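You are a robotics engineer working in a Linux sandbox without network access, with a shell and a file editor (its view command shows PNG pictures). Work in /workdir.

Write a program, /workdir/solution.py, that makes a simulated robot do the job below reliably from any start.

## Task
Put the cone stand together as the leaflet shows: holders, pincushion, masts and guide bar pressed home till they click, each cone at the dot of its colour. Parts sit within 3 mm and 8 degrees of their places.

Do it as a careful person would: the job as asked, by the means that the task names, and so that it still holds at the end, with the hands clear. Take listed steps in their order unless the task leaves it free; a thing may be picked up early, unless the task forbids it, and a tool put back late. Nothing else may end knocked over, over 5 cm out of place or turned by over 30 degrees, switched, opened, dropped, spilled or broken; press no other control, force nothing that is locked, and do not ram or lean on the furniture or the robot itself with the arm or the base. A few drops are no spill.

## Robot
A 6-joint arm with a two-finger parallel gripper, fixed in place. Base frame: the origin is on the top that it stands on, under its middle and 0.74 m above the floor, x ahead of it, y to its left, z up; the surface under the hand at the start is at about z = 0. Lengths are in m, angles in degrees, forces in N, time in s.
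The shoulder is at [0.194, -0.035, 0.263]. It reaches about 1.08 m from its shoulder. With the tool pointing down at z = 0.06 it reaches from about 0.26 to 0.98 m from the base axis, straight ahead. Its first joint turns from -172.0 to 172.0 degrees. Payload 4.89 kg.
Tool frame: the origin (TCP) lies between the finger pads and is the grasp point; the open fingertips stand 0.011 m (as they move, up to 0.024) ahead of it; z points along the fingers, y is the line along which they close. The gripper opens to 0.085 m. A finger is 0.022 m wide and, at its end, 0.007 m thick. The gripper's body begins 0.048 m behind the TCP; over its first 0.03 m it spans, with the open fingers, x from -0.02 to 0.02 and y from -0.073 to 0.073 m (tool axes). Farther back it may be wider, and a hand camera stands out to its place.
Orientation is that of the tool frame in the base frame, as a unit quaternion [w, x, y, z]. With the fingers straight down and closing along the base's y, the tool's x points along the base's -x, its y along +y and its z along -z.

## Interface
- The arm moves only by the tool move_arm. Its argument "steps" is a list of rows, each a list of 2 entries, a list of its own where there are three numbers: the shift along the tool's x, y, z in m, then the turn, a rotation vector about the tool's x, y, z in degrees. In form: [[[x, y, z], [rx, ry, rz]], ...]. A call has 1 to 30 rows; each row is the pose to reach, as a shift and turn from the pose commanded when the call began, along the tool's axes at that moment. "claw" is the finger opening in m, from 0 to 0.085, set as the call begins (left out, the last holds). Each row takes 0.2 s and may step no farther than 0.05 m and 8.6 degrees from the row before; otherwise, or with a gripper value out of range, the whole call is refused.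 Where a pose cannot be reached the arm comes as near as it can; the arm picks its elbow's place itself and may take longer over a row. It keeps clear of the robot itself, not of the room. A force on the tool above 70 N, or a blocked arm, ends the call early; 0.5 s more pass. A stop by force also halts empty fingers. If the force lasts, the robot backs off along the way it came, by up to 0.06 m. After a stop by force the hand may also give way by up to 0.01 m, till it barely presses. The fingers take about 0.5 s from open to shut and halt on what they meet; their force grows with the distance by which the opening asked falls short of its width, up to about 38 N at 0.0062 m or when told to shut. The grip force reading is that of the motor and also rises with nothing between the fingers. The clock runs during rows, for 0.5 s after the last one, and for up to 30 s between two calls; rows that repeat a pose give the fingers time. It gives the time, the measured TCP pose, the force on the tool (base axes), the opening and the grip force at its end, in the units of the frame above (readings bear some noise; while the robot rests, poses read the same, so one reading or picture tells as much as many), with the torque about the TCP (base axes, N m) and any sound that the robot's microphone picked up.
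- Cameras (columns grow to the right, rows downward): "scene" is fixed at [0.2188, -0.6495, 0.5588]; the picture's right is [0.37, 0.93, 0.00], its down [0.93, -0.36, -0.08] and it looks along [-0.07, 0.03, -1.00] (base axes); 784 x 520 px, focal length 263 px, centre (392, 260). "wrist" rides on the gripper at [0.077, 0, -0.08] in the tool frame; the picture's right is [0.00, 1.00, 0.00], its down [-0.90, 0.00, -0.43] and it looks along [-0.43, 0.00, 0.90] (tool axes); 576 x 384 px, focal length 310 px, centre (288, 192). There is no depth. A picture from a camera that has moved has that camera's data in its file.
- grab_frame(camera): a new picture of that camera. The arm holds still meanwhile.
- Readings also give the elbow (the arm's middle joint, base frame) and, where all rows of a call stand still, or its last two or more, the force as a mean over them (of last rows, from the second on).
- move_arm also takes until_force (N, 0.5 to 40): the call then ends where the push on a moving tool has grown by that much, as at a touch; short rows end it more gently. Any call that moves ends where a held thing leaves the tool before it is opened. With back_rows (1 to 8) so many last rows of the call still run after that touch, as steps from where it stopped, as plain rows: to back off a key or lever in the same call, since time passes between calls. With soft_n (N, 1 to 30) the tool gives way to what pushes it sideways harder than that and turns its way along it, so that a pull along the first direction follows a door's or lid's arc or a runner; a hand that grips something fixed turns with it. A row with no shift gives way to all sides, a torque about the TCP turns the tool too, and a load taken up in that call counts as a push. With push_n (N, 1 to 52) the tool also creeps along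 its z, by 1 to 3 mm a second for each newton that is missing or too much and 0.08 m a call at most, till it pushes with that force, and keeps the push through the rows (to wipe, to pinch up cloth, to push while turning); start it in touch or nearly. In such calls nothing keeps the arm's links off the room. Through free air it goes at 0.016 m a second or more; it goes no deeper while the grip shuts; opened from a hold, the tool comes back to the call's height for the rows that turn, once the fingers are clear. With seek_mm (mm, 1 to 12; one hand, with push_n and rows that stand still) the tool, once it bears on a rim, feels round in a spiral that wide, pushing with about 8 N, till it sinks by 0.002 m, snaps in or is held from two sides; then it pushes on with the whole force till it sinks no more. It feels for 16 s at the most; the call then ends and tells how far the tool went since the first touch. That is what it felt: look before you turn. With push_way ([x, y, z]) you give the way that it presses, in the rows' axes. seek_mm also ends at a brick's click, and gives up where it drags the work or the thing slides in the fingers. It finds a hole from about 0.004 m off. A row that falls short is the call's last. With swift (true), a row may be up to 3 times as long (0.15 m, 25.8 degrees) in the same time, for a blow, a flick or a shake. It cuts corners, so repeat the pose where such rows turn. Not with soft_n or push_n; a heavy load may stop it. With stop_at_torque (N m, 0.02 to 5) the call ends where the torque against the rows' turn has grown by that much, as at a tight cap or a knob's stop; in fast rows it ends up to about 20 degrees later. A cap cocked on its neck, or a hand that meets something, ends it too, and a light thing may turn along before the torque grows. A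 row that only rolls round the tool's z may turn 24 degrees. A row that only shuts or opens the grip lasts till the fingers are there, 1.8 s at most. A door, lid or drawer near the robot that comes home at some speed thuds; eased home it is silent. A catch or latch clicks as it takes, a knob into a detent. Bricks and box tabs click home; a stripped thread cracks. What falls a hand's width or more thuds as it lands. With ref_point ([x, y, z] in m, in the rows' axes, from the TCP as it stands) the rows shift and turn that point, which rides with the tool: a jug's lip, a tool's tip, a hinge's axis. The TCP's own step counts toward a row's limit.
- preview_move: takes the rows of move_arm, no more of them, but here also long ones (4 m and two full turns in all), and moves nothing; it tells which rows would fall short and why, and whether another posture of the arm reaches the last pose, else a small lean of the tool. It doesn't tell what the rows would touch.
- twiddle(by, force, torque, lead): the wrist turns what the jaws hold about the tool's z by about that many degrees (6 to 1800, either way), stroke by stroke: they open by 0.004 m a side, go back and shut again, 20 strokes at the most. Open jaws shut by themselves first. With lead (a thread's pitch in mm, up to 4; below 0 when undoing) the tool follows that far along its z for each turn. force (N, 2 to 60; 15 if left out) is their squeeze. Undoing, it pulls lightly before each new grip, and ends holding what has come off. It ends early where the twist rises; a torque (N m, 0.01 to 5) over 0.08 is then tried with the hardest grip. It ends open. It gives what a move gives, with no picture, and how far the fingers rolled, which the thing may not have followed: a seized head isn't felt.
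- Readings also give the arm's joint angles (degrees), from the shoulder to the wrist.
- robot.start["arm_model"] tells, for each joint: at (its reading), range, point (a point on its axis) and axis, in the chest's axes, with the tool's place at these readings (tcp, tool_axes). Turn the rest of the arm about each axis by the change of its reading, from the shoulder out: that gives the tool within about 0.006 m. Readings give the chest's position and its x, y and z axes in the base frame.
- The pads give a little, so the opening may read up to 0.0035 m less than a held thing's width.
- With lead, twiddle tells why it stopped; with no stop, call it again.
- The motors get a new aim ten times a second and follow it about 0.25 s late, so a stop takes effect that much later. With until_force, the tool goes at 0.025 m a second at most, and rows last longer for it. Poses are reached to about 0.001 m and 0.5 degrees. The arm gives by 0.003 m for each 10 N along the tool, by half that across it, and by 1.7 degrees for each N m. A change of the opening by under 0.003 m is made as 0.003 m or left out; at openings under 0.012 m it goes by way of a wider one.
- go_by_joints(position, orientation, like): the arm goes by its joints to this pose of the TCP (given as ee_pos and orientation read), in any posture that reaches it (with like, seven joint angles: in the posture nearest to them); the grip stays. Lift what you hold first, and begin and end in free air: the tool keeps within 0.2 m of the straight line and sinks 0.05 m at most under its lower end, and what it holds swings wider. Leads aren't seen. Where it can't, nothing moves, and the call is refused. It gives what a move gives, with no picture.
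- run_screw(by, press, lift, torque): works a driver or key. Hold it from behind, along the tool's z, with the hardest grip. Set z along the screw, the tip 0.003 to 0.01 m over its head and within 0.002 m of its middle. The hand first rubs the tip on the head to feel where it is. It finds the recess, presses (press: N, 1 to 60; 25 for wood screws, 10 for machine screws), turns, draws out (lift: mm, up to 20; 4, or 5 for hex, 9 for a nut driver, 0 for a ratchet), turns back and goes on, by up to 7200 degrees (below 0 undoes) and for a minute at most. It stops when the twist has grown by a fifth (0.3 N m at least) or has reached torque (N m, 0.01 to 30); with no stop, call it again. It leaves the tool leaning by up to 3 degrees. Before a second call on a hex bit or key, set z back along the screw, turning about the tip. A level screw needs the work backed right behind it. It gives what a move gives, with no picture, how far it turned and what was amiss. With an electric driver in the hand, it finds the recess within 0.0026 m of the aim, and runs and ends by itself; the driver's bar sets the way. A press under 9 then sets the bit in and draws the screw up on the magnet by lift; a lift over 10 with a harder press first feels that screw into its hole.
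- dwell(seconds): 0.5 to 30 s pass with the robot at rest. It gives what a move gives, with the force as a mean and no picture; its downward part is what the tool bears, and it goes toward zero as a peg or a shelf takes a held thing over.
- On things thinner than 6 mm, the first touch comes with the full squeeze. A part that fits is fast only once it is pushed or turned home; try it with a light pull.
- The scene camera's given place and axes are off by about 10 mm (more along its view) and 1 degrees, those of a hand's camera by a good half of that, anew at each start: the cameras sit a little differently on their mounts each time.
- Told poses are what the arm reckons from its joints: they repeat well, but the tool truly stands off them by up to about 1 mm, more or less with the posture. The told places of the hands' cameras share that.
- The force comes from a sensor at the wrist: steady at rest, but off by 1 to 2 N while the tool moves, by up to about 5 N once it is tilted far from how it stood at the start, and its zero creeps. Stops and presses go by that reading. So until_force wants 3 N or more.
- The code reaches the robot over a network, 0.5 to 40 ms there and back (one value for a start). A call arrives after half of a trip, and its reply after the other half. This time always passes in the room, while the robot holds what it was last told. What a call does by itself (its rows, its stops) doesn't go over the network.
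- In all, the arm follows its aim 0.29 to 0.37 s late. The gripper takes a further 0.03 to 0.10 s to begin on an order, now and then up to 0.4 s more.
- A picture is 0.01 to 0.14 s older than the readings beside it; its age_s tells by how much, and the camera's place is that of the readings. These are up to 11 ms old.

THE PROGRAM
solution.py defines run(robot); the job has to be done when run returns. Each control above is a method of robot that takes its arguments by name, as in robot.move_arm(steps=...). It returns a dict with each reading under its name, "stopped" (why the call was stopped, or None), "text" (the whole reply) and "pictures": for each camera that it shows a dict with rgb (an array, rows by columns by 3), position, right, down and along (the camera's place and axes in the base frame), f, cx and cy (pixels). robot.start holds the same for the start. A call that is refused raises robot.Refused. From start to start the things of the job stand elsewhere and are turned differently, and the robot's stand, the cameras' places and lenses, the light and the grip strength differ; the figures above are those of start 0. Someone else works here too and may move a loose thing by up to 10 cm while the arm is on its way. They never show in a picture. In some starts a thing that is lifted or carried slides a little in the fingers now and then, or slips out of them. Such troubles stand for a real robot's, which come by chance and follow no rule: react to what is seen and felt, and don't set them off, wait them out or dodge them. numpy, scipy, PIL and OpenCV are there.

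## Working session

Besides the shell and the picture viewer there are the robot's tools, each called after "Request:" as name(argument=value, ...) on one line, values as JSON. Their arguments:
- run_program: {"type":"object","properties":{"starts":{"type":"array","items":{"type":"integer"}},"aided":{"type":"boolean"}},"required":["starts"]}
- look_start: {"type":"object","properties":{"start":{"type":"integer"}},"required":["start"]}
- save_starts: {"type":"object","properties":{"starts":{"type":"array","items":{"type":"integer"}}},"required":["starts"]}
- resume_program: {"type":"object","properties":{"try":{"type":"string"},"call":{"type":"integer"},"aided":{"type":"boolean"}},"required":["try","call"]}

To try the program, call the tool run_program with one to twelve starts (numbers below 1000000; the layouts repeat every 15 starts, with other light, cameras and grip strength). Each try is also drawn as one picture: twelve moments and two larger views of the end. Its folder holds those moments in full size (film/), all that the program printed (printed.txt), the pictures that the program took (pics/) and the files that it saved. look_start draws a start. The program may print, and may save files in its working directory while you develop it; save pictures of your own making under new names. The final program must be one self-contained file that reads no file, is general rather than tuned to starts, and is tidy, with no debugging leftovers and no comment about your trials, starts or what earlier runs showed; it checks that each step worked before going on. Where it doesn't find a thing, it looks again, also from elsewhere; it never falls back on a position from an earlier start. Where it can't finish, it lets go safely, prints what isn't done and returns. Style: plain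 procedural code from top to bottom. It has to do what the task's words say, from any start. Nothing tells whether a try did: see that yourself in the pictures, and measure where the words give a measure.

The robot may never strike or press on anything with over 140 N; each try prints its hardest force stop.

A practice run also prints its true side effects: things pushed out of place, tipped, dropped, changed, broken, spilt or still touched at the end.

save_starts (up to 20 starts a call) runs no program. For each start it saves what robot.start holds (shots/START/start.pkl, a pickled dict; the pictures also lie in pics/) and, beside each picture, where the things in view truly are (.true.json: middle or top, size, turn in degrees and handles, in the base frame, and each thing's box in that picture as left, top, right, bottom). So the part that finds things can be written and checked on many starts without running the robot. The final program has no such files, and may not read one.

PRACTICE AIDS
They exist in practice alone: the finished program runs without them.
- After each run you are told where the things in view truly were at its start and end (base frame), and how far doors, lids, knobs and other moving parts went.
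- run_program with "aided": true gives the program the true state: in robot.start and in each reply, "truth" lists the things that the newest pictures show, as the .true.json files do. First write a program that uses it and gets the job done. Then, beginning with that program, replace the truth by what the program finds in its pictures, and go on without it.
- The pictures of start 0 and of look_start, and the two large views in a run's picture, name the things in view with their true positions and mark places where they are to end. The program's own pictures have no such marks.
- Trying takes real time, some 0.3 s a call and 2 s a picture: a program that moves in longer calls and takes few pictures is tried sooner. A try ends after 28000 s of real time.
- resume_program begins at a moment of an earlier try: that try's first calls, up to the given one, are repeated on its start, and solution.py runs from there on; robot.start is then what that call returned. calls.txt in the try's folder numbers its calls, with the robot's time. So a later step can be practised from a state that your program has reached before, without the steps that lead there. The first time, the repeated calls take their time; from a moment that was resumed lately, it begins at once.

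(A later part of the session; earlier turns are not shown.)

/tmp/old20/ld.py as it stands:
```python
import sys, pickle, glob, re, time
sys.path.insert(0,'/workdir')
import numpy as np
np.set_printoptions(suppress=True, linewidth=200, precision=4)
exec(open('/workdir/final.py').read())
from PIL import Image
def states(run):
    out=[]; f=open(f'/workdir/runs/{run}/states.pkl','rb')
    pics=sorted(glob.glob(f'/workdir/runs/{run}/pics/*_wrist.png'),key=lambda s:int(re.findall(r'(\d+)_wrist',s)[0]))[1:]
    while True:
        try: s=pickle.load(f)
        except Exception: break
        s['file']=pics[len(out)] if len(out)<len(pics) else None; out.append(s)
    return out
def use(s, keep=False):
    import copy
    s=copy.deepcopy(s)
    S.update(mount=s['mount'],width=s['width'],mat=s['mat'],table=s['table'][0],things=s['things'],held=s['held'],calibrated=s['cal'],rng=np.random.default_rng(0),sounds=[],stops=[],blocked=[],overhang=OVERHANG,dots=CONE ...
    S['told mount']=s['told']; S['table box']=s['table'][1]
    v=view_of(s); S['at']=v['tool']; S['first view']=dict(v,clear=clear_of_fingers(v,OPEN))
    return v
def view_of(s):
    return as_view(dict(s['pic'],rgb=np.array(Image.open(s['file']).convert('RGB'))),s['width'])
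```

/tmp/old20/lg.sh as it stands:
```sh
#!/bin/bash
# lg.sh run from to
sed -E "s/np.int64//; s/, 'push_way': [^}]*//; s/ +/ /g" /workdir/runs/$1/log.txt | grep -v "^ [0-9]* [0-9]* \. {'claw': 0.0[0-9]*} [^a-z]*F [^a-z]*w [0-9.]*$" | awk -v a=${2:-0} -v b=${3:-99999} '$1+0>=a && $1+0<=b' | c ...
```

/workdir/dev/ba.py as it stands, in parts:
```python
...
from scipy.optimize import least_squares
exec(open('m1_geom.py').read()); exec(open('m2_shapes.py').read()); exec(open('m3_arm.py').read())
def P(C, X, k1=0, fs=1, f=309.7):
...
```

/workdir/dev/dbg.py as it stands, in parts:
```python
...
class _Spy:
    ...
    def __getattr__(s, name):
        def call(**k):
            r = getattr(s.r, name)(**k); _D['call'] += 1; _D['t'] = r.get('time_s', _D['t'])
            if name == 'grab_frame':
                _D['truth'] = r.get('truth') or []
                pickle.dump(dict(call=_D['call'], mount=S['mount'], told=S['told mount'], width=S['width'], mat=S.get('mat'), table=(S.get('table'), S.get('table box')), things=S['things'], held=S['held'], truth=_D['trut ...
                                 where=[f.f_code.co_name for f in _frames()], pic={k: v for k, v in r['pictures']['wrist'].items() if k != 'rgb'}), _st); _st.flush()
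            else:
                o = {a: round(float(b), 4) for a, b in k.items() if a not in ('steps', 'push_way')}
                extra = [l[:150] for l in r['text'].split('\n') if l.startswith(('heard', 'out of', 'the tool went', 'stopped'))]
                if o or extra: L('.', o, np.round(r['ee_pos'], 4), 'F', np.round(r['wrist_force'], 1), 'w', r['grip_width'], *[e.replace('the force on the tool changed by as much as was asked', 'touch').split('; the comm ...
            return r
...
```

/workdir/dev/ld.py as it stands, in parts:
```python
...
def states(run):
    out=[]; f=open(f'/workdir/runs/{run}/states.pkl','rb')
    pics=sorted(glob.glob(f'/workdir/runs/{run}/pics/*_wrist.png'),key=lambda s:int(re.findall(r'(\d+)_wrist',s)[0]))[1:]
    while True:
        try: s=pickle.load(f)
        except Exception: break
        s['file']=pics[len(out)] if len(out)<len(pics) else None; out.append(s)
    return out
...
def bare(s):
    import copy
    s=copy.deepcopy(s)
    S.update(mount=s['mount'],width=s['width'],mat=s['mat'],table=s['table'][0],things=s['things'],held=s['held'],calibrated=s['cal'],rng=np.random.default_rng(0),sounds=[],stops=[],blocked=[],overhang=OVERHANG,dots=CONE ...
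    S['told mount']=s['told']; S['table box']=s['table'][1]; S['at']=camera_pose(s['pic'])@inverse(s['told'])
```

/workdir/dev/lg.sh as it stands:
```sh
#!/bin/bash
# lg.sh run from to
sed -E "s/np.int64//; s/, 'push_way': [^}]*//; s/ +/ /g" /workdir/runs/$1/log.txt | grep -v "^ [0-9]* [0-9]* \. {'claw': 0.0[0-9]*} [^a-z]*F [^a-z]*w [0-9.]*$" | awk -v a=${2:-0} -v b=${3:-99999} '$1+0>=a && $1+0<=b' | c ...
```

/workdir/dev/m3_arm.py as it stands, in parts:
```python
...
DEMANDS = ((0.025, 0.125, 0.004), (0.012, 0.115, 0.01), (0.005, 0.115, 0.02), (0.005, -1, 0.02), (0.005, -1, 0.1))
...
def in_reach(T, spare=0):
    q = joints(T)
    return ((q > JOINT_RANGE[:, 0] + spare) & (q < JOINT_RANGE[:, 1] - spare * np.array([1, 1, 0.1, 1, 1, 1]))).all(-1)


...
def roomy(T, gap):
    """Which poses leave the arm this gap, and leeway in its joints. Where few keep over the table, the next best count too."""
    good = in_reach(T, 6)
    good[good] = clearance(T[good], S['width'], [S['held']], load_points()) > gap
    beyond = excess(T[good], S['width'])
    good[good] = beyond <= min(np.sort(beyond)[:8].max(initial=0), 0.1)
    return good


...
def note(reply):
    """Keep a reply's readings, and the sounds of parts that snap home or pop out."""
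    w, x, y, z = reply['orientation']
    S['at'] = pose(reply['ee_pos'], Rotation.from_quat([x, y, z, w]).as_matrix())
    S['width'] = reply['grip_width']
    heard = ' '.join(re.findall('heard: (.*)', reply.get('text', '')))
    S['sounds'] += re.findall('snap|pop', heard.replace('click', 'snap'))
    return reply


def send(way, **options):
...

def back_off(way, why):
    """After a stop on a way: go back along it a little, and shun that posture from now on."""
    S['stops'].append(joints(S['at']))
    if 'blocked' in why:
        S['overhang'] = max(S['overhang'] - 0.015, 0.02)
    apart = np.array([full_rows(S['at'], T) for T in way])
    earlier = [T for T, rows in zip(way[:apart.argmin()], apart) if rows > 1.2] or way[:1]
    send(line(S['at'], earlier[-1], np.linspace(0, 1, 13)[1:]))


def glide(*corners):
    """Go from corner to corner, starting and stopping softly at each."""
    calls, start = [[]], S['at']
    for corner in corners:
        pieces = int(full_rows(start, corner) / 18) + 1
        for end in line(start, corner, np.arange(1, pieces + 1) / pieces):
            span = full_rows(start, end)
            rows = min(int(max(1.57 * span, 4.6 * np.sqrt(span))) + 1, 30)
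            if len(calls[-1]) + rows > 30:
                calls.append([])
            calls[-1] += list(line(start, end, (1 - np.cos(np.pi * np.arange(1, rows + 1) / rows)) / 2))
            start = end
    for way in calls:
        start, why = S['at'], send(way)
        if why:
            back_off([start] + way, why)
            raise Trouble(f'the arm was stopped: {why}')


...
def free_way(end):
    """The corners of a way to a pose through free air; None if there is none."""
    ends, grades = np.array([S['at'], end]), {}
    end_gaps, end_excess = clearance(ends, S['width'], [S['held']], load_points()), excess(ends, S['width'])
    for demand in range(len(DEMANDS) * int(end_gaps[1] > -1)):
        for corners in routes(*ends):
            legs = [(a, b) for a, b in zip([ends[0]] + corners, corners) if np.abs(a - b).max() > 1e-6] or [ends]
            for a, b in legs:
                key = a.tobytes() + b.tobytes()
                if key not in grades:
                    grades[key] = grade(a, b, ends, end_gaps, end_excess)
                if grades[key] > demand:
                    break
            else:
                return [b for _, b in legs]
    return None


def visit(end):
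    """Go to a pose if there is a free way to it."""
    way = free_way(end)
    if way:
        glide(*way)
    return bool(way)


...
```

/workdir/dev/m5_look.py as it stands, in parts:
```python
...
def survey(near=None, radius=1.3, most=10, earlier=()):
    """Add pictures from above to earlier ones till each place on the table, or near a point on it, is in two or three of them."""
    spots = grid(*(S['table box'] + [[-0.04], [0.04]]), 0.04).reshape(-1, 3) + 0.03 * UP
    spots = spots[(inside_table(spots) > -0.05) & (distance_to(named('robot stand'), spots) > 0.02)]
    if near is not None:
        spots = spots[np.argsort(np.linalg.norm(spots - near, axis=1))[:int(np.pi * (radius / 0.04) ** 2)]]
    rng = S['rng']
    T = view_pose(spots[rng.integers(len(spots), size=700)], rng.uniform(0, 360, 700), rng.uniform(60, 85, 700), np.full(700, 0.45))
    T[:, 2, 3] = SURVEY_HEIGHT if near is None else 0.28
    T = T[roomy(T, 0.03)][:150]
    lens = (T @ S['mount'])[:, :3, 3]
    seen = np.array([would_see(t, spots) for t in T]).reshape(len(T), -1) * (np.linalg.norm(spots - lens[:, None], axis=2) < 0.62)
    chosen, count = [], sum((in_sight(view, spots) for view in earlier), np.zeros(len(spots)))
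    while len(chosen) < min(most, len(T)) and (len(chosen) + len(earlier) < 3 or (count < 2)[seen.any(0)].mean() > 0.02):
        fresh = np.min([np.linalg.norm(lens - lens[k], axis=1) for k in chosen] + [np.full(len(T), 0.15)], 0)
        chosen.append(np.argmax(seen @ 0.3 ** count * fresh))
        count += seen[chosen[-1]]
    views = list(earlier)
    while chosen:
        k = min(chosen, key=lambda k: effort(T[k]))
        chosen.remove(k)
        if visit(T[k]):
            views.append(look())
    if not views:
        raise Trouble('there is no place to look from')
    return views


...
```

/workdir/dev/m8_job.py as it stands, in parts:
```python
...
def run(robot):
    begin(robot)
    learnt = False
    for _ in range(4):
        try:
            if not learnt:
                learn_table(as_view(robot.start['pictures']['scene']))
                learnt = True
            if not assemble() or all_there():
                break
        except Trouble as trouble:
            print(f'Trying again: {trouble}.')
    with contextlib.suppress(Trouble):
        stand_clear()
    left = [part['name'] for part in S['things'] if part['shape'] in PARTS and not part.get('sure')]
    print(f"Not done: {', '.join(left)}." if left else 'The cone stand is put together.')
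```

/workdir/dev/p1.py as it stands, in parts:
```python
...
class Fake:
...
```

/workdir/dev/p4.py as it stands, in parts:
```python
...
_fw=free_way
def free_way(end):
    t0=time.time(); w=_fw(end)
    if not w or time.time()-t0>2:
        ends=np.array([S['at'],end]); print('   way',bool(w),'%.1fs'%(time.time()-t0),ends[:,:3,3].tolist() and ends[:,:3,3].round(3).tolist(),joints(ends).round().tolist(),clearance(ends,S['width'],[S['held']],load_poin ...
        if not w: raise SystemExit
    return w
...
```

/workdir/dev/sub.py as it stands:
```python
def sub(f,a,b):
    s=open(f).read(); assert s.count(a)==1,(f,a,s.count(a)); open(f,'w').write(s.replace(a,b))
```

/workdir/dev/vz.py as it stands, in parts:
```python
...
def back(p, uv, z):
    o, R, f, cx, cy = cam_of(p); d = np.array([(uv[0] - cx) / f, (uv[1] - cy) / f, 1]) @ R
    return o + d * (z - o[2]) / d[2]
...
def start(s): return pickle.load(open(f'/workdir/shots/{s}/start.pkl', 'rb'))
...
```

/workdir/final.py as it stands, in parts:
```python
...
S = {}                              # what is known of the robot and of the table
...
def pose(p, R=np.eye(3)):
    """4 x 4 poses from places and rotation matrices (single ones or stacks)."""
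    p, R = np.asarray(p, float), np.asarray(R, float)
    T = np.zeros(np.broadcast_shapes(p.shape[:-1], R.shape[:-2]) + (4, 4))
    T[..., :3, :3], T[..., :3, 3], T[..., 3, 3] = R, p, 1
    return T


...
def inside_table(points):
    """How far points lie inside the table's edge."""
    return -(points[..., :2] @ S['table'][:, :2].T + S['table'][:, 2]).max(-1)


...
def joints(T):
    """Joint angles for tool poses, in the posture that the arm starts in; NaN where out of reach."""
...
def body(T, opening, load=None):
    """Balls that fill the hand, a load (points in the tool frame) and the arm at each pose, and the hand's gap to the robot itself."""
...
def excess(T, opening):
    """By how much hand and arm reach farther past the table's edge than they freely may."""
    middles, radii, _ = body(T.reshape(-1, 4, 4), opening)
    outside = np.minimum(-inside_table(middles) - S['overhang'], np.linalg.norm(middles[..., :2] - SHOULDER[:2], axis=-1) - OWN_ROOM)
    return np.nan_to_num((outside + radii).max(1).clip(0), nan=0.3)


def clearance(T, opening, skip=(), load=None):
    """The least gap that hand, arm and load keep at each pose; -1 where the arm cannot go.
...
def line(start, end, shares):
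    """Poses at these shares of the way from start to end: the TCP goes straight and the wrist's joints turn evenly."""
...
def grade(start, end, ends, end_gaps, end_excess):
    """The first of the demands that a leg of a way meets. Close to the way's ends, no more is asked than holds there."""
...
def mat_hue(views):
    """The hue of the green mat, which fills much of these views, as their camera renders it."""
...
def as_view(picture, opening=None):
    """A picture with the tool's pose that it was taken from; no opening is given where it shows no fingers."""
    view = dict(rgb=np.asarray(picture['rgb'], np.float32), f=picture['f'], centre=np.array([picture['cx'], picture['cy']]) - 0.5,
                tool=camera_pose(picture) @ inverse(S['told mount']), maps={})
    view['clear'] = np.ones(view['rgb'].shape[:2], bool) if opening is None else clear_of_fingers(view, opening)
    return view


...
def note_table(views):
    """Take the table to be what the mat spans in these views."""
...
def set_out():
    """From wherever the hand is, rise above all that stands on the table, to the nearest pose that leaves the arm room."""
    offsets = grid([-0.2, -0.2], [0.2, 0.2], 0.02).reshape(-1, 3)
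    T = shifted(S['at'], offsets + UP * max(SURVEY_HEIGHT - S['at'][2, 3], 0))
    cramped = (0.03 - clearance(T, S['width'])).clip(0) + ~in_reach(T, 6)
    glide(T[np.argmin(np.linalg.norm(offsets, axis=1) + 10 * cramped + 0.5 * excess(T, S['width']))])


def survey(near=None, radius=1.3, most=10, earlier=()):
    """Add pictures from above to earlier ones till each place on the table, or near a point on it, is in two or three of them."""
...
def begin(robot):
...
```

Request:
resume_program(try="029_start45", call=444, aided=true)

```text
start 45: the program ran to its end; ended at 1233 s after 96 calls; force stops 0; side effects: none; picture: runs/034_start45/film.png
truly, at the start (base frame, m): cone stand base middle [0.222, -0.48, 0.042], turned -69.0 degrees; red overlock cone middle [0.161, -0.738, 0.058], turned 78.0 degrees; yellow overlock cone middle [0.202, -0.822, 0.058], turned 157.0 degrees; green overlock cone middle [0.049, -0.848, 0.022], turned 93.0 degrees; blue overlock cone middle [0.235, -0.717, 0.058], turned 180.0 degrees; cone holder middle [0.36, -0.831, 0.031], turned -180.0 degrees; cone holder middle [0.36, -0.699, 0.031], turned 180.0 degrees; cone holder middle [0.3, -0.857, 0.024], turned 61.0 degrees; cone holder middle [0.31, -0.746, 0.024], turned 80.0 degrees; green lower mast middle [0.247, -0.201, 0.055], turned 163.0 degrees; white upper mast middle [0.283, -0.087, 0.048], turned 163.0 degrees; thread guide bar middle [0.194, -0.122, 0.024], turned 73.0 degrees; pink pincushion middle [0.361, -0.174, 0.03], turned 163.0 degrees; mast board middle [0.28, -0.149, 0.01], turned 73.0 degrees
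truly, at the end (base frame, m): cone stand base middle [0.221, -0.48, 0.042], turned -69.0 degrees; red overlock cone middle [0.164, -0.391, 0.071], turned 70.0 degrees; yellow overlock cone middle [0.188, -0.456, 0.071], turned 170.0 degrees; green overlock cone middle [0.213, -0.52, 0.071], turned -67.0 degrees; blue overlock cone middle [0.237, -0.584, 0.071], turned -172.0 degrees; cone holder middle [0.238, -0.584, 0.045], turned 176.0 degrees; cone holder middle [0.188, -0.455, 0.044], turned -84.0 degrees; cone holder middle [0.164, -0.391, 0.044], turned -152.0 degrees; green lower mast middle [0.266, -0.463, 0.074], turned -69.0 degrees; white upper mast middle [0.266, -0.463, 0.152], turned -69.0 degrees; thread guide bar middle [0.266, -0.463, 0.198], turned -69.0 degrees; pink pincushion middle [0.298, -0.557, 0.044], turned 156.0 degrees; cone stand leaflet middle [-0.024, -0.456, 0.133], turned 90.0 degrees; cone board middle [0.26, -0.765, 0.005], turned 90.0 degrees; mast board middle [0.279, -0.149, 0.01], turned 73.0 degrees
True
[]
```

```bash
cd /workdir/dev; ./lg.sh 034_start45 0 99999 170 | head -60; cat > /workdir/solution.py <<'E'
def run(robot):
    print(robot.start['text'])
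E
```

```text
 446 1008 . {'seconds': 0.5} [ 0.5714 -0.5999 0.181 ] F [-0.7 -0.9 0.1] w 0.0851
 455 1025 study -> guide bar at [ 0.474 -0.607 0.007] tilt 90 err [-0. 0.1 -1.5] tilt 90.3/90 yaw -0.1
 455 1025 take guide bar tool tilt 20 at [-0. -0. 0.] open 0.043 gap 9.4 excess 0 q [-59. 56. 70. 119. 108. 114.]
 460 1046 . {'until_force': 6.0} [ 0.4866 -0.6049 0.029 ] F [ 0. -0.8 -0.4] w 0.0436
 463 1049 put_down guide bar
 467 1060 check_grip shift [-0.9 0. -0.7] turn [ 0.9 0.8 -0.5] support 0.41 at [ 0.471 -0.511 0.059] tilt 150 err [ 0.2 -0.2 -0.9] tilt 150.5/149 yaw -0.3
 469 1065 . {'until_force': 4.0} [ 0.4755 -0.5201 0.0414] F [-0.2 -0.9 -0.5] w 0.0281 stopped in row 10: touch
 471 1068 put_down -> at [ 0.47 -0.51 0.019] tilt 150
 471 1068 advance ==== guide bar (failures 0)
 477 1079 study -> guide bar at [ 0.473 -0.514 0.018] tilt 153
 477 1079 take guide bar tool tilt 13 at [-0. -4. 4.] open 0.043 gap 30.8 excess 0 q [-63. 47. 84. 118. 91. -2.]
 482 1104 . {'until_force': 6.0} [ 0.474 -0.5153 0.0389] F [ 0.3 -0.6 0.3] w 0.0432
 485 1107 put_down guide bar
 487 1110 check_grip shift [0. 0. 0.] turn [-0. 0. 0.] support 0.10 at [ 0.47 -0.53 0.055] tilt 110 err [-2. 3.8 -4.4] tilt 110.1/137 yaw -0.2
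 489 1116 . {'until_force': 4.0} [ 0.4635 -0.5179 0.032 ] F [ 0.4 -0.4 1.8] w 0.0281 stopped in row 10: touch
 491 1118 put_down -> at [ 0.47 -0.53 0.015] tilt 110
 491 1118 advance ==== guide bar (failures 0)
 496 1126 study -> guide bar at [ 0.479 -0.546 0.016] tilt 179 err [ 0.1 -1.1 -2.1] tilt 179.0/180 yaw 0.5
 496 1126 take guide bar tool tilt 39 at [-0. -4. 4.] open 0.043 gap 20.8 excess 0 q [-63. 68. 42. 71. 92. -3.]
 501 1147 . {'until_force': 6.0} [ 0.4846 -0.5565 0.0351] F [-0.5 -1.1 -1.3] w 0.0432
 504 1151 put_down guide bar
 507 1159 check_grip shift [ 1. -0. 0.5] turn [0.1 2.3 0. ] support 0.37 at [ 0.51 -0.49 0.053] tilt 112 err [ 0.8 -0.8 -0.1] tilt 112.2/111 yaw -0.1
 509 1164 . {'until_force': 4.0} [ 0.4985 -0.4836 0.0319] F [ 0.6 -0.4 1.8] w 0.0281 stopped in row 10: touch
 511 1167 put_down -> at [ 0.51 -0.49 0.014] tilt 110
 511 1167 advance ==== guide bar (failures 0)
 516 1174 study -> guide bar at [ 0.512 -0.492 0.008] tilt 92 err [-0.8 0.2 -0.7] tilt 92.1/90 yaw -0.0
 516 1174 take guide bar tool tilt 30 at [70. -1. 15.] open 0.021 gap 7.3 excess 0 q [-71. 55. 70. 103. 70. 44.]
 520 1188 . {'until_force': 6.0} [ 0.4819 -0.5694 0.0307] F [ 0.5 -1.1 0.4] w 0.0211
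 523 1192 put_in guide bar
 526 1200 check_grip shift [1.5 0.3 0.8] turn [ 0.4 0.1 -0. ] support 0.30 at [ 0.265 -0.462 0.237] tilt 0 err [1.4 0.3 0.4] tilt 0.3/0 yaw -0.8
 526 1200 base_stayed -> True at [ 0.22 -0.48 0.042] tilt 0 err [-0.6 -0.4 -0.1] tilt 0.0/0 yaw -0.5 xy [ 220.3875 -480.4449]
 527 1202 line_up -> home [ 0.2736 -0.5499 0.2071] tilt 90
 528 1205 . {'until_force': 4.0} [ 0.2737 -0.5507 0.2198] F [ 0.5 -1.5 -0.4] w 0.0059 stopped in row 9: touch
 529 1211 . {'push_n': 3.0, 'seek_mm': 4.0} [ 0.274 -0.5489 0.2085] F [ 0.3 -0.7 2.3] w 0.0059 the tool went since the first touch: [0.0007, 0.0015, -0.0116] stopped in r
 530 1211 check_grip shift [0. 0.3 0.3] turn [-0.1 -0.2 0.1] support 0.32 at [ 0.268 -0.462 0.202] tilt 1 err [1.8 0.7 0.5] tilt 1.5/2 yaw -0.8
 533 1215 in_place -> guide bar True support 0.08 at [ 0.265 -0.464 0.197] tilt 0 err [-0.6 -0.7 -1.6] tilt 0.0/0 yaw -0.5
 533 1215 press guide bar
 537 1228 . {'until_force': 4.0} [ 0.2658 -0.464 0.2403] F [ 0.5 -0.2 0.6] w 0.0 stopped in row 14: touch
 538 1230 . {'push_n': 10.0} [ 0.2653 -0.4641 0.24 ] F [ 1.2 0.2 10. ] w 0.0
 539 1231 . {'push_n': 17.0} [ 0.2657 -0.4641 0.239 ] F [ 0.1 0.7 15. ] w 0.0 heard: snap
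 540 1233 put_in -> done
```

Request:
resume_program(try="029_start46", call=12)

```text
start 46: the program ran to its end; ended at 24 s after 0 calls; force stops 0; side effects: mattress is still touched; picture: runs/035_start46/film.png
truly, at the start (base frame, m): cone stand base middle [0.47, 0.228, 0.042], turned -128.0 degrees; red overlock cone middle [0.233, 0.39, 0.058], turned 90.0 degrees; yellow overlock cone middle [0.152, 0.312, 0.058], turned -16.0 degrees; green overlock cone middle [0.137, 0.39, 0.058], turned 90.0 degrees; blue overlock cone middle [0.265, 0.303, 0.058], turned -81.0 degrees; cone holder middle [0.057, 0.202, 0.018], turned -141.0 degrees; cone holder middle [0.281, 0.205, 0.024], turned 120.0 degrees; cone holder middle [0.013, 0.268, 0.015], turned 29.0 degrees; cone holder middle [0.174, 0.232, 0.024], turned 141.0 degrees; green lower mast middle [0.717, 0.319, 0.055], turned 95.0 degrees; white upper mast middle [0.837, 0.329, 0.048], turned 95.0 degrees; thread guide bar middle [0.77, 0.399, 0.024], turned 5.0 degrees; pink pincushion middle [0.736, 0.118, 0.021], turned -136.0 degrees; cone board middle [0.185, 0.29, 0.005], turned 0.0 degrees; mast board middle [0.778, 0.309, 0.01], turned 5.0 degrees; cone stand leaflet middle [0.407, 0.555, 0.133], turned -4.0 degrees
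truly, at the end (base frame, m): cone stand base middle [0.47, 0.228, 0.042], turned -128.0 degrees; red overlock cone middle [0.233, 0.39, 0.058], turned 90.0 degrees; yellow overlock cone middle [0.152, 0.312, 0.058], turned -16.0 degrees; green overlock cone middle [0.137, 0.39, 0.058], turned 90.0 degrees; blue overlock cone middle [0.265, 0.303, 0.058], turned -81.0 degrees; cone holder middle [0.057, 0.202, 0.018], turned -141.0 degrees; cone holder middle [0.281, 0.205, 0.024], turned 120.0 degrees; cone holder middle [0.013, 0.268, 0.015], turned 29.0 degrees; cone holder middle [0.174, 0.232, 0.024], turned 141.0 degrees; green lower mast middle [0.717, 0.319, 0.055], turned 95.0 degrees; white upper mast middle [0.837, 0.329, 0.048], turned 95.0 degrees; thread guide bar middle [0.77, 0.399, 0.024], turned 5.0 degrees; pink pincushion middle [0.736, 0.118, 0.021], turned -136.0 degrees
time_s: 23.8
ee_pos: [0.3249, -0.0381, 0.3597]
orientation: [0.013, -0.556, 0.831, 0.01]
wrist_force: [1.3, 0.5, 0.0]
wrist_torque: [-0.07, 0.18, -0.01]
grip_width: 0.0853
grasp_force: 0.0
joint angles: [-40.1, -38.1, 0.0, 127.3, 88.6, 88.2, -107.7]
elbow: [-0.1357, 0.1741, 0.598]
joints allow a turn about the tool's z of: [280.0, -60.0]
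the upper arm leant on something, up to 25 N
chest position: [0.0, -0.0, 0.263]
chest axes: [[1.0, 0.0, 0.0], [0.0, 1.0, 0.0], [0.0, 0.0, 1.0]]
stops so far: 1
stopped in row 6: the arm was blocked; the commanded pose is now the measured one
```

```bash
cd /workdir/dev; cat > /tmp/t.py <<'E'
exec(open('ld.py').read())
for run in ('029_start46','029_start56','029_start53'):
    st=states(run); last=None
    for s in st[:30]:
        bare(s)
        b=S['table box'].round(2).tolist()
        if b!=last: print(run,s['call'],b); last=b
    q=np.array([(bare(s),joints(S['at']))[1] for s in st]); print('q2 sorted',np.sort(q[:,1])[:12].round(), [(st[k]['where'][1]) for k in np.argsort(q[:,1])[:12]])
s=states('029_start46')[1]; bare(s)
w,x,y,z=[0.013, -0.556, 0.831, 0.01]
T=pose([0.3249, -0.0381, 0.3597],Rotation.from_quat([x,y,z,w]).as_matrix()); print(joints(T),excess(T,0.085))
m,r,g=body(T[None],0.085); print(np.c_[m[0,-3:],r[-3:]], inside_table(m[0,-2:]))
E
python3 /tmp/t.py; ls ../runs/029_start46/pics | head -3
```

```text
029_start46 3 [[-0.12, -0.1], [1.02, 0.64]]
029_start46 38 [[-0.11, -0.11], [1.05, 0.67]]
029_start46 62 [[-0.12, -0.1], [1.04, 0.66]]
q2 sorted [-29. -14. -14. -11. -11.  -9.  -9.  -8.  -8.  -8.  -7.  -7.] ['survey', 'close_views', 'close_views', 'survey', 'close_views', 'take', 'survey', 'survey', 'close_views', 'close_views', 'close_views', 'close_views']
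029_start56 3 [[-0.14, -0.09], [1.03, 0.68]]
029_start56 25 [[-0.12, -0.1], [1.04, 0.66]]
q2 sorted [-38. -17. -16. -14. -14. -14. -12. -12. -11. -11. -10. -10.] ['survey', 'survey', 'close_views', 'close_views', 'close_views', 'close_views', 'close_views', 'survey', 'survey', 'close_views', 'close_views', 'survey']
029_start53 3 [[-0.11, -1.09], [0.51, 0.06]]
029_start53 24 [[-0.09, -1.08], [0.67, 0.1]]
029_start53 32 [[-0.09, -1.07], [0.68, 0.09]]
029_start53 37 [[-0.09, -1.07], [0.67, 0.1]]
029_start53 42 [[-0.11, -1.09], [0.51, 0.06]]
029_start53 63 [[-0.09, -1.07], [0.68, 0.09]]
029_start53 71 [[-0.09, -1.07], [0.67, 0.1]]
q2 sorted [-14. -14. -14. -14. -13. -13. -13. -13. -11. -11. -10.  -9.] ['survey', 'survey', 'survey', 'close_views', 'close_views', 'close_views', 'close_views', 'close_views', 'take', 'survey', 'survey', 'take']
[ -40.0757  -38.0301  127.299    88.582    88.2504 -107.6571] [0.0313]
[[-0.0492  0.2722  0.5938  0.049 ]
 [-0.1358  0.1739  0.5978  0.062 ]
 [-0.0515  0.2742  0.5978  0.077 ]] [-0.0293 -0.0046]
000_scene.json
000_scene.png
000_wrist.json
```

View /workdir/runs/029_start46/pics/000_scene.png

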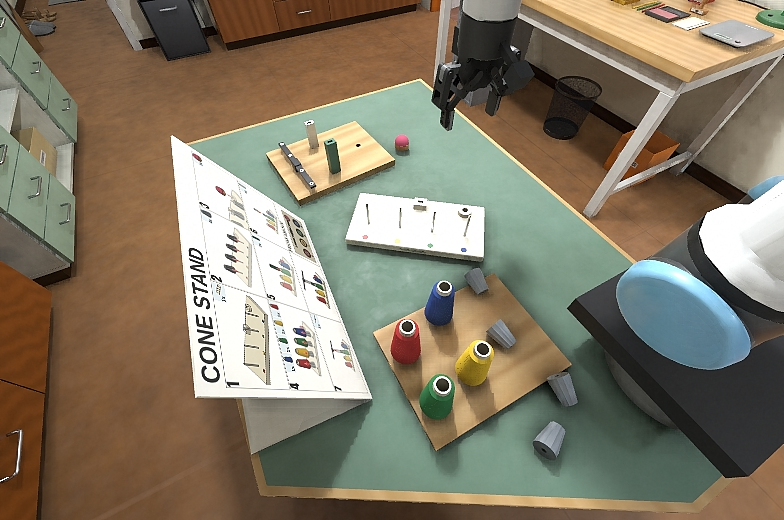

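Request:
save_starts(starts=[46,53])

```text
shots/46: start.pkl, pics/000_scene.true.json, pics/000_wrist.true.json
shots/53: start.pkl, pics/000_scene.true.json, pics/000_wrist.true.json
```

```bash
cd /workdir/dev; ls ../shots | tr '\n' ' '; cat > p10.py <<'E'
import sys; A=sys.argv[1:]; sys.argv=sys.argv[:1]
exec(open('p1.py').read().split("if __name__")[0])
_g=grade
_fw=free_way
def free_way(end,*a):
    w=_fw(end,*a); ends=np.array([S['at'],end])
    if not w: print('   none',joints(end).round()); return w
    eg,ee=clearance(ends,S['width']),excess(ends,S['width'])
    F=np.concatenate([line(a,b,np.linspace(0,1,20)) for a,b in zip([S['at']]+w,w)])
    print('   to',end[:3,3].round(2),joints(end).round(),'legs',len(w),'grade',max(grade(a,b,ends,eg,ee) for a,b in zip([S['at']]+w,w)),'excess',ee.round(3),excess(F,0.085).max().round(3),'q2',joints(F)[:,1].min().round())
    return w
look=lambda:dict(S['first view'],tool=S['at'])
for s in map(int,A):
    st=start(s); R=Fake(st); begin(R); scene=as_view(st['pictures']['scene']); S['mat']=mat_hue([scene]); note_table([scene]); print(s,S['table box'].tolist())
    set_out(); survey()
E
python3 p10.py 46 53
```

```text
0 1 10 11 12 13 14 2 3 39 4 46 5 53 6 7 8 9 46 [[-0.119999999999999, -0.09999999999999898], [1.020000000000002, 0.6400000000000017]]
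   to [0.79 0.14 0.36] [ 0. 32. 63. 97. 90. -0.] legs 1 grade 0 excess [0. 0.] 0.0 q2 -10.0
   to [0.57 0.19 0.36] [  9.  12.  88.  90.  97. -34.] legs 1 grade 0 excess [0. 0.] 0.0 q2 12.0
   to [0.24 0.41 0.36] [ 56.   2. 100.  89. 103. -46.] legs 1 grade 0 excess [0. 0.] 0.0 q2 -0.0
   to [0.4  0.38 0.36] [  35.    1.  102.  106.   94. -121.] legs 1 grade 0 excess [0. 0.] 0.0 q2 0.0
   to [ 0.37 -0.02  0.36] [ -28.  -29.  124.   95.   90. -107.] legs 2 grade 0 excess [0. 0.] 0.0 q2 -29.0
   to [ 0.22 -0.08  0.36] [ -80.  -57.  131.   71.   87. -127.] legs 1 grade 4 excess [0. 0.] 0.052 q2 -57.0
   to [0.83 0.01 0.36] [ -4.  48.  33.  73. 106. -62.] legs 1 grade 4 excess [0. 0.] 0.035 q2 -57.0
   to [0.76 0.26 0.36] [ 6. 45. 37. 67. 78. 36.] legs 1 grade 0 excess [0. 0.] 0.0 q2 45.0
   to [0.67 0.52 0.36] [ 28.  41.  48.  92.  81. 110.] legs 1 grade 0 excess [0. 0.] 0.0 q2 40.0
   to [0.16 0.43 0.36] [ 53. -12. 114. 105.  81. 103.] legs 1 grade 0 excess [0. 0.] 0.0 q2 -12.0
53 [[-0.10999999999999899, -1.0899999999999999], [0.5100000000000016, 0.060000000000001164]]
   to [ 0.06 -0.55  0.36] [ -99.    4.  102.  115.  101. -130.] legs 1 grade 0 excess [0. 0.] 0.0 q2 4.0
   to [ 0.14 -0.8   0.36] [ -91.   40.   51.   99.   99. -131.] legs 1 grade 0 excess [0. 0.] 0.0 q2 4.0
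   to [ 0.21 -0.53  0.36] [-82.  15.  84.  87. 105. -49.] legs 1 grade 0 excess [0. 0.] 0.0 q2 15.0
   to [ 0.32 -0.37  0.36] [-62.  -3. 107. 102. 108. -84.] legs 1 grade 0 excess [0. 0.] 0.0 q2 -3.0
   to [ 0.48 -0.1   0.36] [ -32.  -10.  111.  100.   88. -135.] legs 1 grade 0 excess [0. 0.] 0.0 q2 -11.0
   to [ 0.3  -0.26  0.36] [-66. -14. 112.  86.  94. -16.] legs 1 grade 0 excess [0. 0.] 0.003 q2 -15.0
   to [ 0.44 -0.36  0.36] [-65.   0. 103. 103.  76.  88.] legs 1 grade 0 excess [0. 0.] 0.0 q2 -14.0
   to [ 0.45 -0.74  0.36] [-71.  53.  25.  78.  91.  93.] legs 1 grade 0 excess [0. 0.] 0.0 q2 0.0
   to [ 0.29 -0.85  0.36] [-89.  55.  24.  84.  71. 106.] legs 1 grade 0 excess [0. 0.] 0.0 q2 52.0
   to [ 0.24 -0.76  0.36] [-86.  38.  52.  94.  91.  18.] legs 1 grade 0 excess [0. 0.] 0.0 q2 38.0
```

Request:
resume_program(try="029_start53", call=38)

```text
start 53: the program ran to its end; ended at 91 s after 0 calls; force stops 0; side effects: none; picture: runs/037_start53/film.png
truly, at the start (base frame, m): cone stand base middle [0.203, -0.47, 0.042], turned 97.0 degrees; red overlock cone middle [0.16, -0.717, 0.058], turned 180.0 degrees; yellow overlock cone middle [0.21, -0.844, 0.058], turned 20.0 degrees; green overlock cone middle [0.128, -0.806, 0.058], turned -99.0 degrees; blue overlock cone middle [0.235, -0.717, 0.058], turned 180.0 degrees; cone holder middle [0.362, -0.859, 0.024], turned 36.0 degrees; cone holder middle [0.386, -0.664, 0.024], turned 115.0 degrees; cone holder middle [0.297, -0.837, 0.024], turned 69.0 degrees; cone holder middle [0.308, -0.72, 0.024], turned -139.0 degrees; green lower mast middle [0.238, -0.253, 0.055], turned -179.0 degrees; white upper mast middle [0.236, -0.133, 0.048], turned -179.0 degrees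; thread guide bar middle [0.162, -0.194, 0.024], turned 91.0 degrees; pink pincushion middle [0.434, -0.204, 0.021], turned 167.0 degrees; cone stand leaflet middle [-0.018, -0.478, 0.133], turned 91.0 degrees; cone board middle [0.26, -0.765, 0.005], turned 90.0 degrees
truly, at the end (base frame, m): cone stand base middle [0.203, -0.47, 0.042], turned 97.0 degrees; red overlock cone middle [0.16, -0.717, 0.058], turned 180.0 degrees; yellow overlock cone middle [0.21, -0.844, 0.058], turned 20.0 degrees; green overlock cone middle [0.128, -0.806, 0.058], turned -99.0 degrees; blue overlock cone middle [0.235, -0.717, 0.058], turned 180.0 degrees; cone holder middle [0.362, -0.859, 0.024], turned 36.0 degrees; cone holder middle [0.386, -0.664, 0.024], turned 115.0 degrees; cone holder middle [0.297, -0.837, 0.024], turned 69.0 degrees; cone holder middle [0.308, -0.72, 0.024], turned -139.0 degrees; green lower mast middle [0.238, -0.253, 0.055], turned -179.0 degrees; white upper mast middle [0.236, -0.133, 0.048], turned -179.0 degrees; thread guide bar middle [0.162, -0.194, 0.024], turned 91.0 degrees; pink pincushion middle [0.434, -0.204, 0.021], turned 167.0 degrees
time_s: 90.6
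ee_pos: [0.1442, -0.4025, 0.5836]
orientation: [-0.013, 0.973, 0.23, 0.008]
wrist_force: [-0.1, -0.1, -0.2]
wrist_torque: [0.02, -0.01, 0.0]
grip_width: 0.0853
grasp_force: 0.1
joint angles: [-97.4, -9.2, 0.0, 77.4, 66.4, 89.7, 56.0]
elbow: [0.0759, 0.067, 0.683]
out of reach, approached as far as the arm can: row 17 (row 17: the arm would meet the robot's body; short by 0.013 m and 4.0 degrees)
joints allow a turn about the tool's z of: [110.0, -230.0]
chest position: [-0.0001, -0.0, 0.263]
chest axes: [[1.0, 0.0, 0.0], [0.0, 1.0, 0.0], [0.0, 0.0, 1.0]]
```

```bash
cd /workdir/dev; cat > /tmp/t.py <<'E'
exec(open('ld.py').read())
import os
for run in sorted(os.listdir('/workdir/runs')):
    if not run.startswith('029'): continue
    st=states(run)
    q=np.array([(bare(s),np.r_[joints(S['at']),S['at'][2,3]])[1] for s in st]); k=np.argsort(q[:,1])[:5]; print(run,[(int(q[i,1]),st[i]['where'][1][:5]) for i in k], np.sort(q[:,6])[-3:].round(2))
E
python3 /tmp/t.py
```

```text
029_start39 [(-18, 'close'), (-17, 'close'), (-13, 'surve'), (-12, 'surve'), (-11, 'take')] [0.36 0.45 0.68]
029_start45 [(-20, 'close'), (-19, 'close'), (-19, 'close'), (-19, 'close'), (-19, 'close')] [0.36 0.45 0.45]
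029_start46 [(-28, 'surve'), (-13, 'close'), (-13, 'close'), (-11, 'surve'), (-10, 'close')] [0.36 0.49 0.49]
029_start47 [(-14, 'close'), (-13, 'close'), (-13, 'close'), (-12, 'close'), (-10, 'surve')] [0.36 0.45 0.45]
029_start48 [(-15, 'close'), (-15, 'close'), (-15, 'close'), (-15, 'close'), (-12, 'take')] [0.36 0.45 0.49]
029_start51 [(-15, 'close'), (-13, 'surve'), (-13, 'take'), (-12, 'close'), (-11, 'close')] [0.36 0.45 0.67]
029_start53 [(-13, 'surve'), (-13, 'surve'), (-13, 'surve'), (-13, 'close'), (-13, 'close')] [0.45 0.45 0.68]
029_start55 [(-13, 'take'), (-13, 'close'), (-13, 'close'), (-12, 'close'), (-12, 'close')] [0.36 0.45 0.68]
029_start56 [(-38, 'surve'), (-16, 'surve'), (-15, 'close'), (-14, 'close'), (-13, 'close')] [0.36 0.45 0.51]
029_start57 [(-19, 'close'), (-19, 'close'), (-18, 'close'), (-17, 'close'), (-13, 'take')] [0.36 0.49 0.68]
029_start58 [(-13, 'surve'), (-13, 'close'), (-12, 'close'), (-12, 'surve'), (-12, 'close')] [0.36 0.49 0.49]
029_start59 [(-15, 'close'), (-14, 'close'), (-13, 'close'), (-12, 'close'), (-11, 'surve')] [0.36 0.45 0.49]
```

```bash
cd /workdir/dev; python3 - <<'E'
from sub import sub
sub('m3_arm.py','''    """Which poses leave the arm this gap, and leeway in its joints. Where few keep over the table, the next best count too."""
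    good = in_reach(T, 6)
''','''    """Which poses leave the arm this gap, at ease and not rearing up or back. Where few keep over the table, the next best count too."""
    good = in_reach(T, 6) & (joints(T)[:, 1] > -22) & (T[:, 2, 3] < 0.55)
''')
sub('m3_arm.py','''    if 'blocked' in why:
        S['overhang'] = max(S['overhang'] - 0.015, 0.02)
''','')
sub('m3_arm.py','def back_off(way, why):','def back_off(way):')
sub('m3_arm.py','back_off([start] + way, why)','back_off([start] + way)')
sub('m3_arm.py','''    """Keep a reply's readings, and the sounds of parts that snap home or pop out."""''','''    """Keep a reply's readings and the sounds of parts that snap home or pop out. An arm that met something keeps closer in."""''')
sub('m3_arm.py','''heard.replace('click', 'snap'))
''','''heard.replace('click', 'snap'))
    if re.search('leant on|was blocked', reply.get('text', '')):
        S['overhang'] = max(S['overhang'] - 0.015, 0.02)
''')
sub('m3_arm.py','''def free_way(end):
    """The corners of a way to a pose through free air; None if there is none."""''','''def free_way(end, bold):
    """The corners of a way to a pose through free air; None if there is none. Only a bold way may swing far past the table's edge."""''')
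sub('m3_arm.py','range(len(DEMANDS) * int(end_gaps[1] > -1))','range(len(DEMANDS) - (not bold) if end_gaps[1] > -1 else 0)')
sub('m3_arm.py','def visit(end):','def visit(end, bold=True):')
sub('m3_arm.py','way = free_way(end)','way = free_way(end, bold)')
s=open('m5_look.py').read(); assert s.count('if visit(T[k]):')==2; open('m5_look.py','w').write(s.replace('if visit(T[k]):','if visit(T[k], bold=not views):'))
sub('m8_job.py','for _ in range(4):\n        try:','for _ in range(6):\n        try:')
sub('dbg.py',"if l.startswith(('heard', 'out of', 'the tool went', 'stopped'))]","if l.startswith(('heard', 'out of', 'the tool went', 'stopped')) or 'leant' in l]")
E
sed -i 's/def free_way(end):/def free_way(end,bold):/; s/w=_fw(end)/w=_fw(end,bold)/' p4.py; python3 p10.py 46 1 11 | grep -vE "grade 0.*q2 (-?[0-9]|-1[0-9]|[0-9][0-9])\.0"; ./build.sh
```

```text
46 [[-0.119999999999999, -0.09999999999999898], [1.020000000000002, 0.6400000000000017]]
1 [[-0.129999999999999, -0.10999999999999899], [1.0500000000000023, 0.6600000000000017]]
11 [[-0.10999999999999899, -0.07999999999999896], [1.000000000000002, 0.6600000000000017]]
1796 /workdir/solution.py
```

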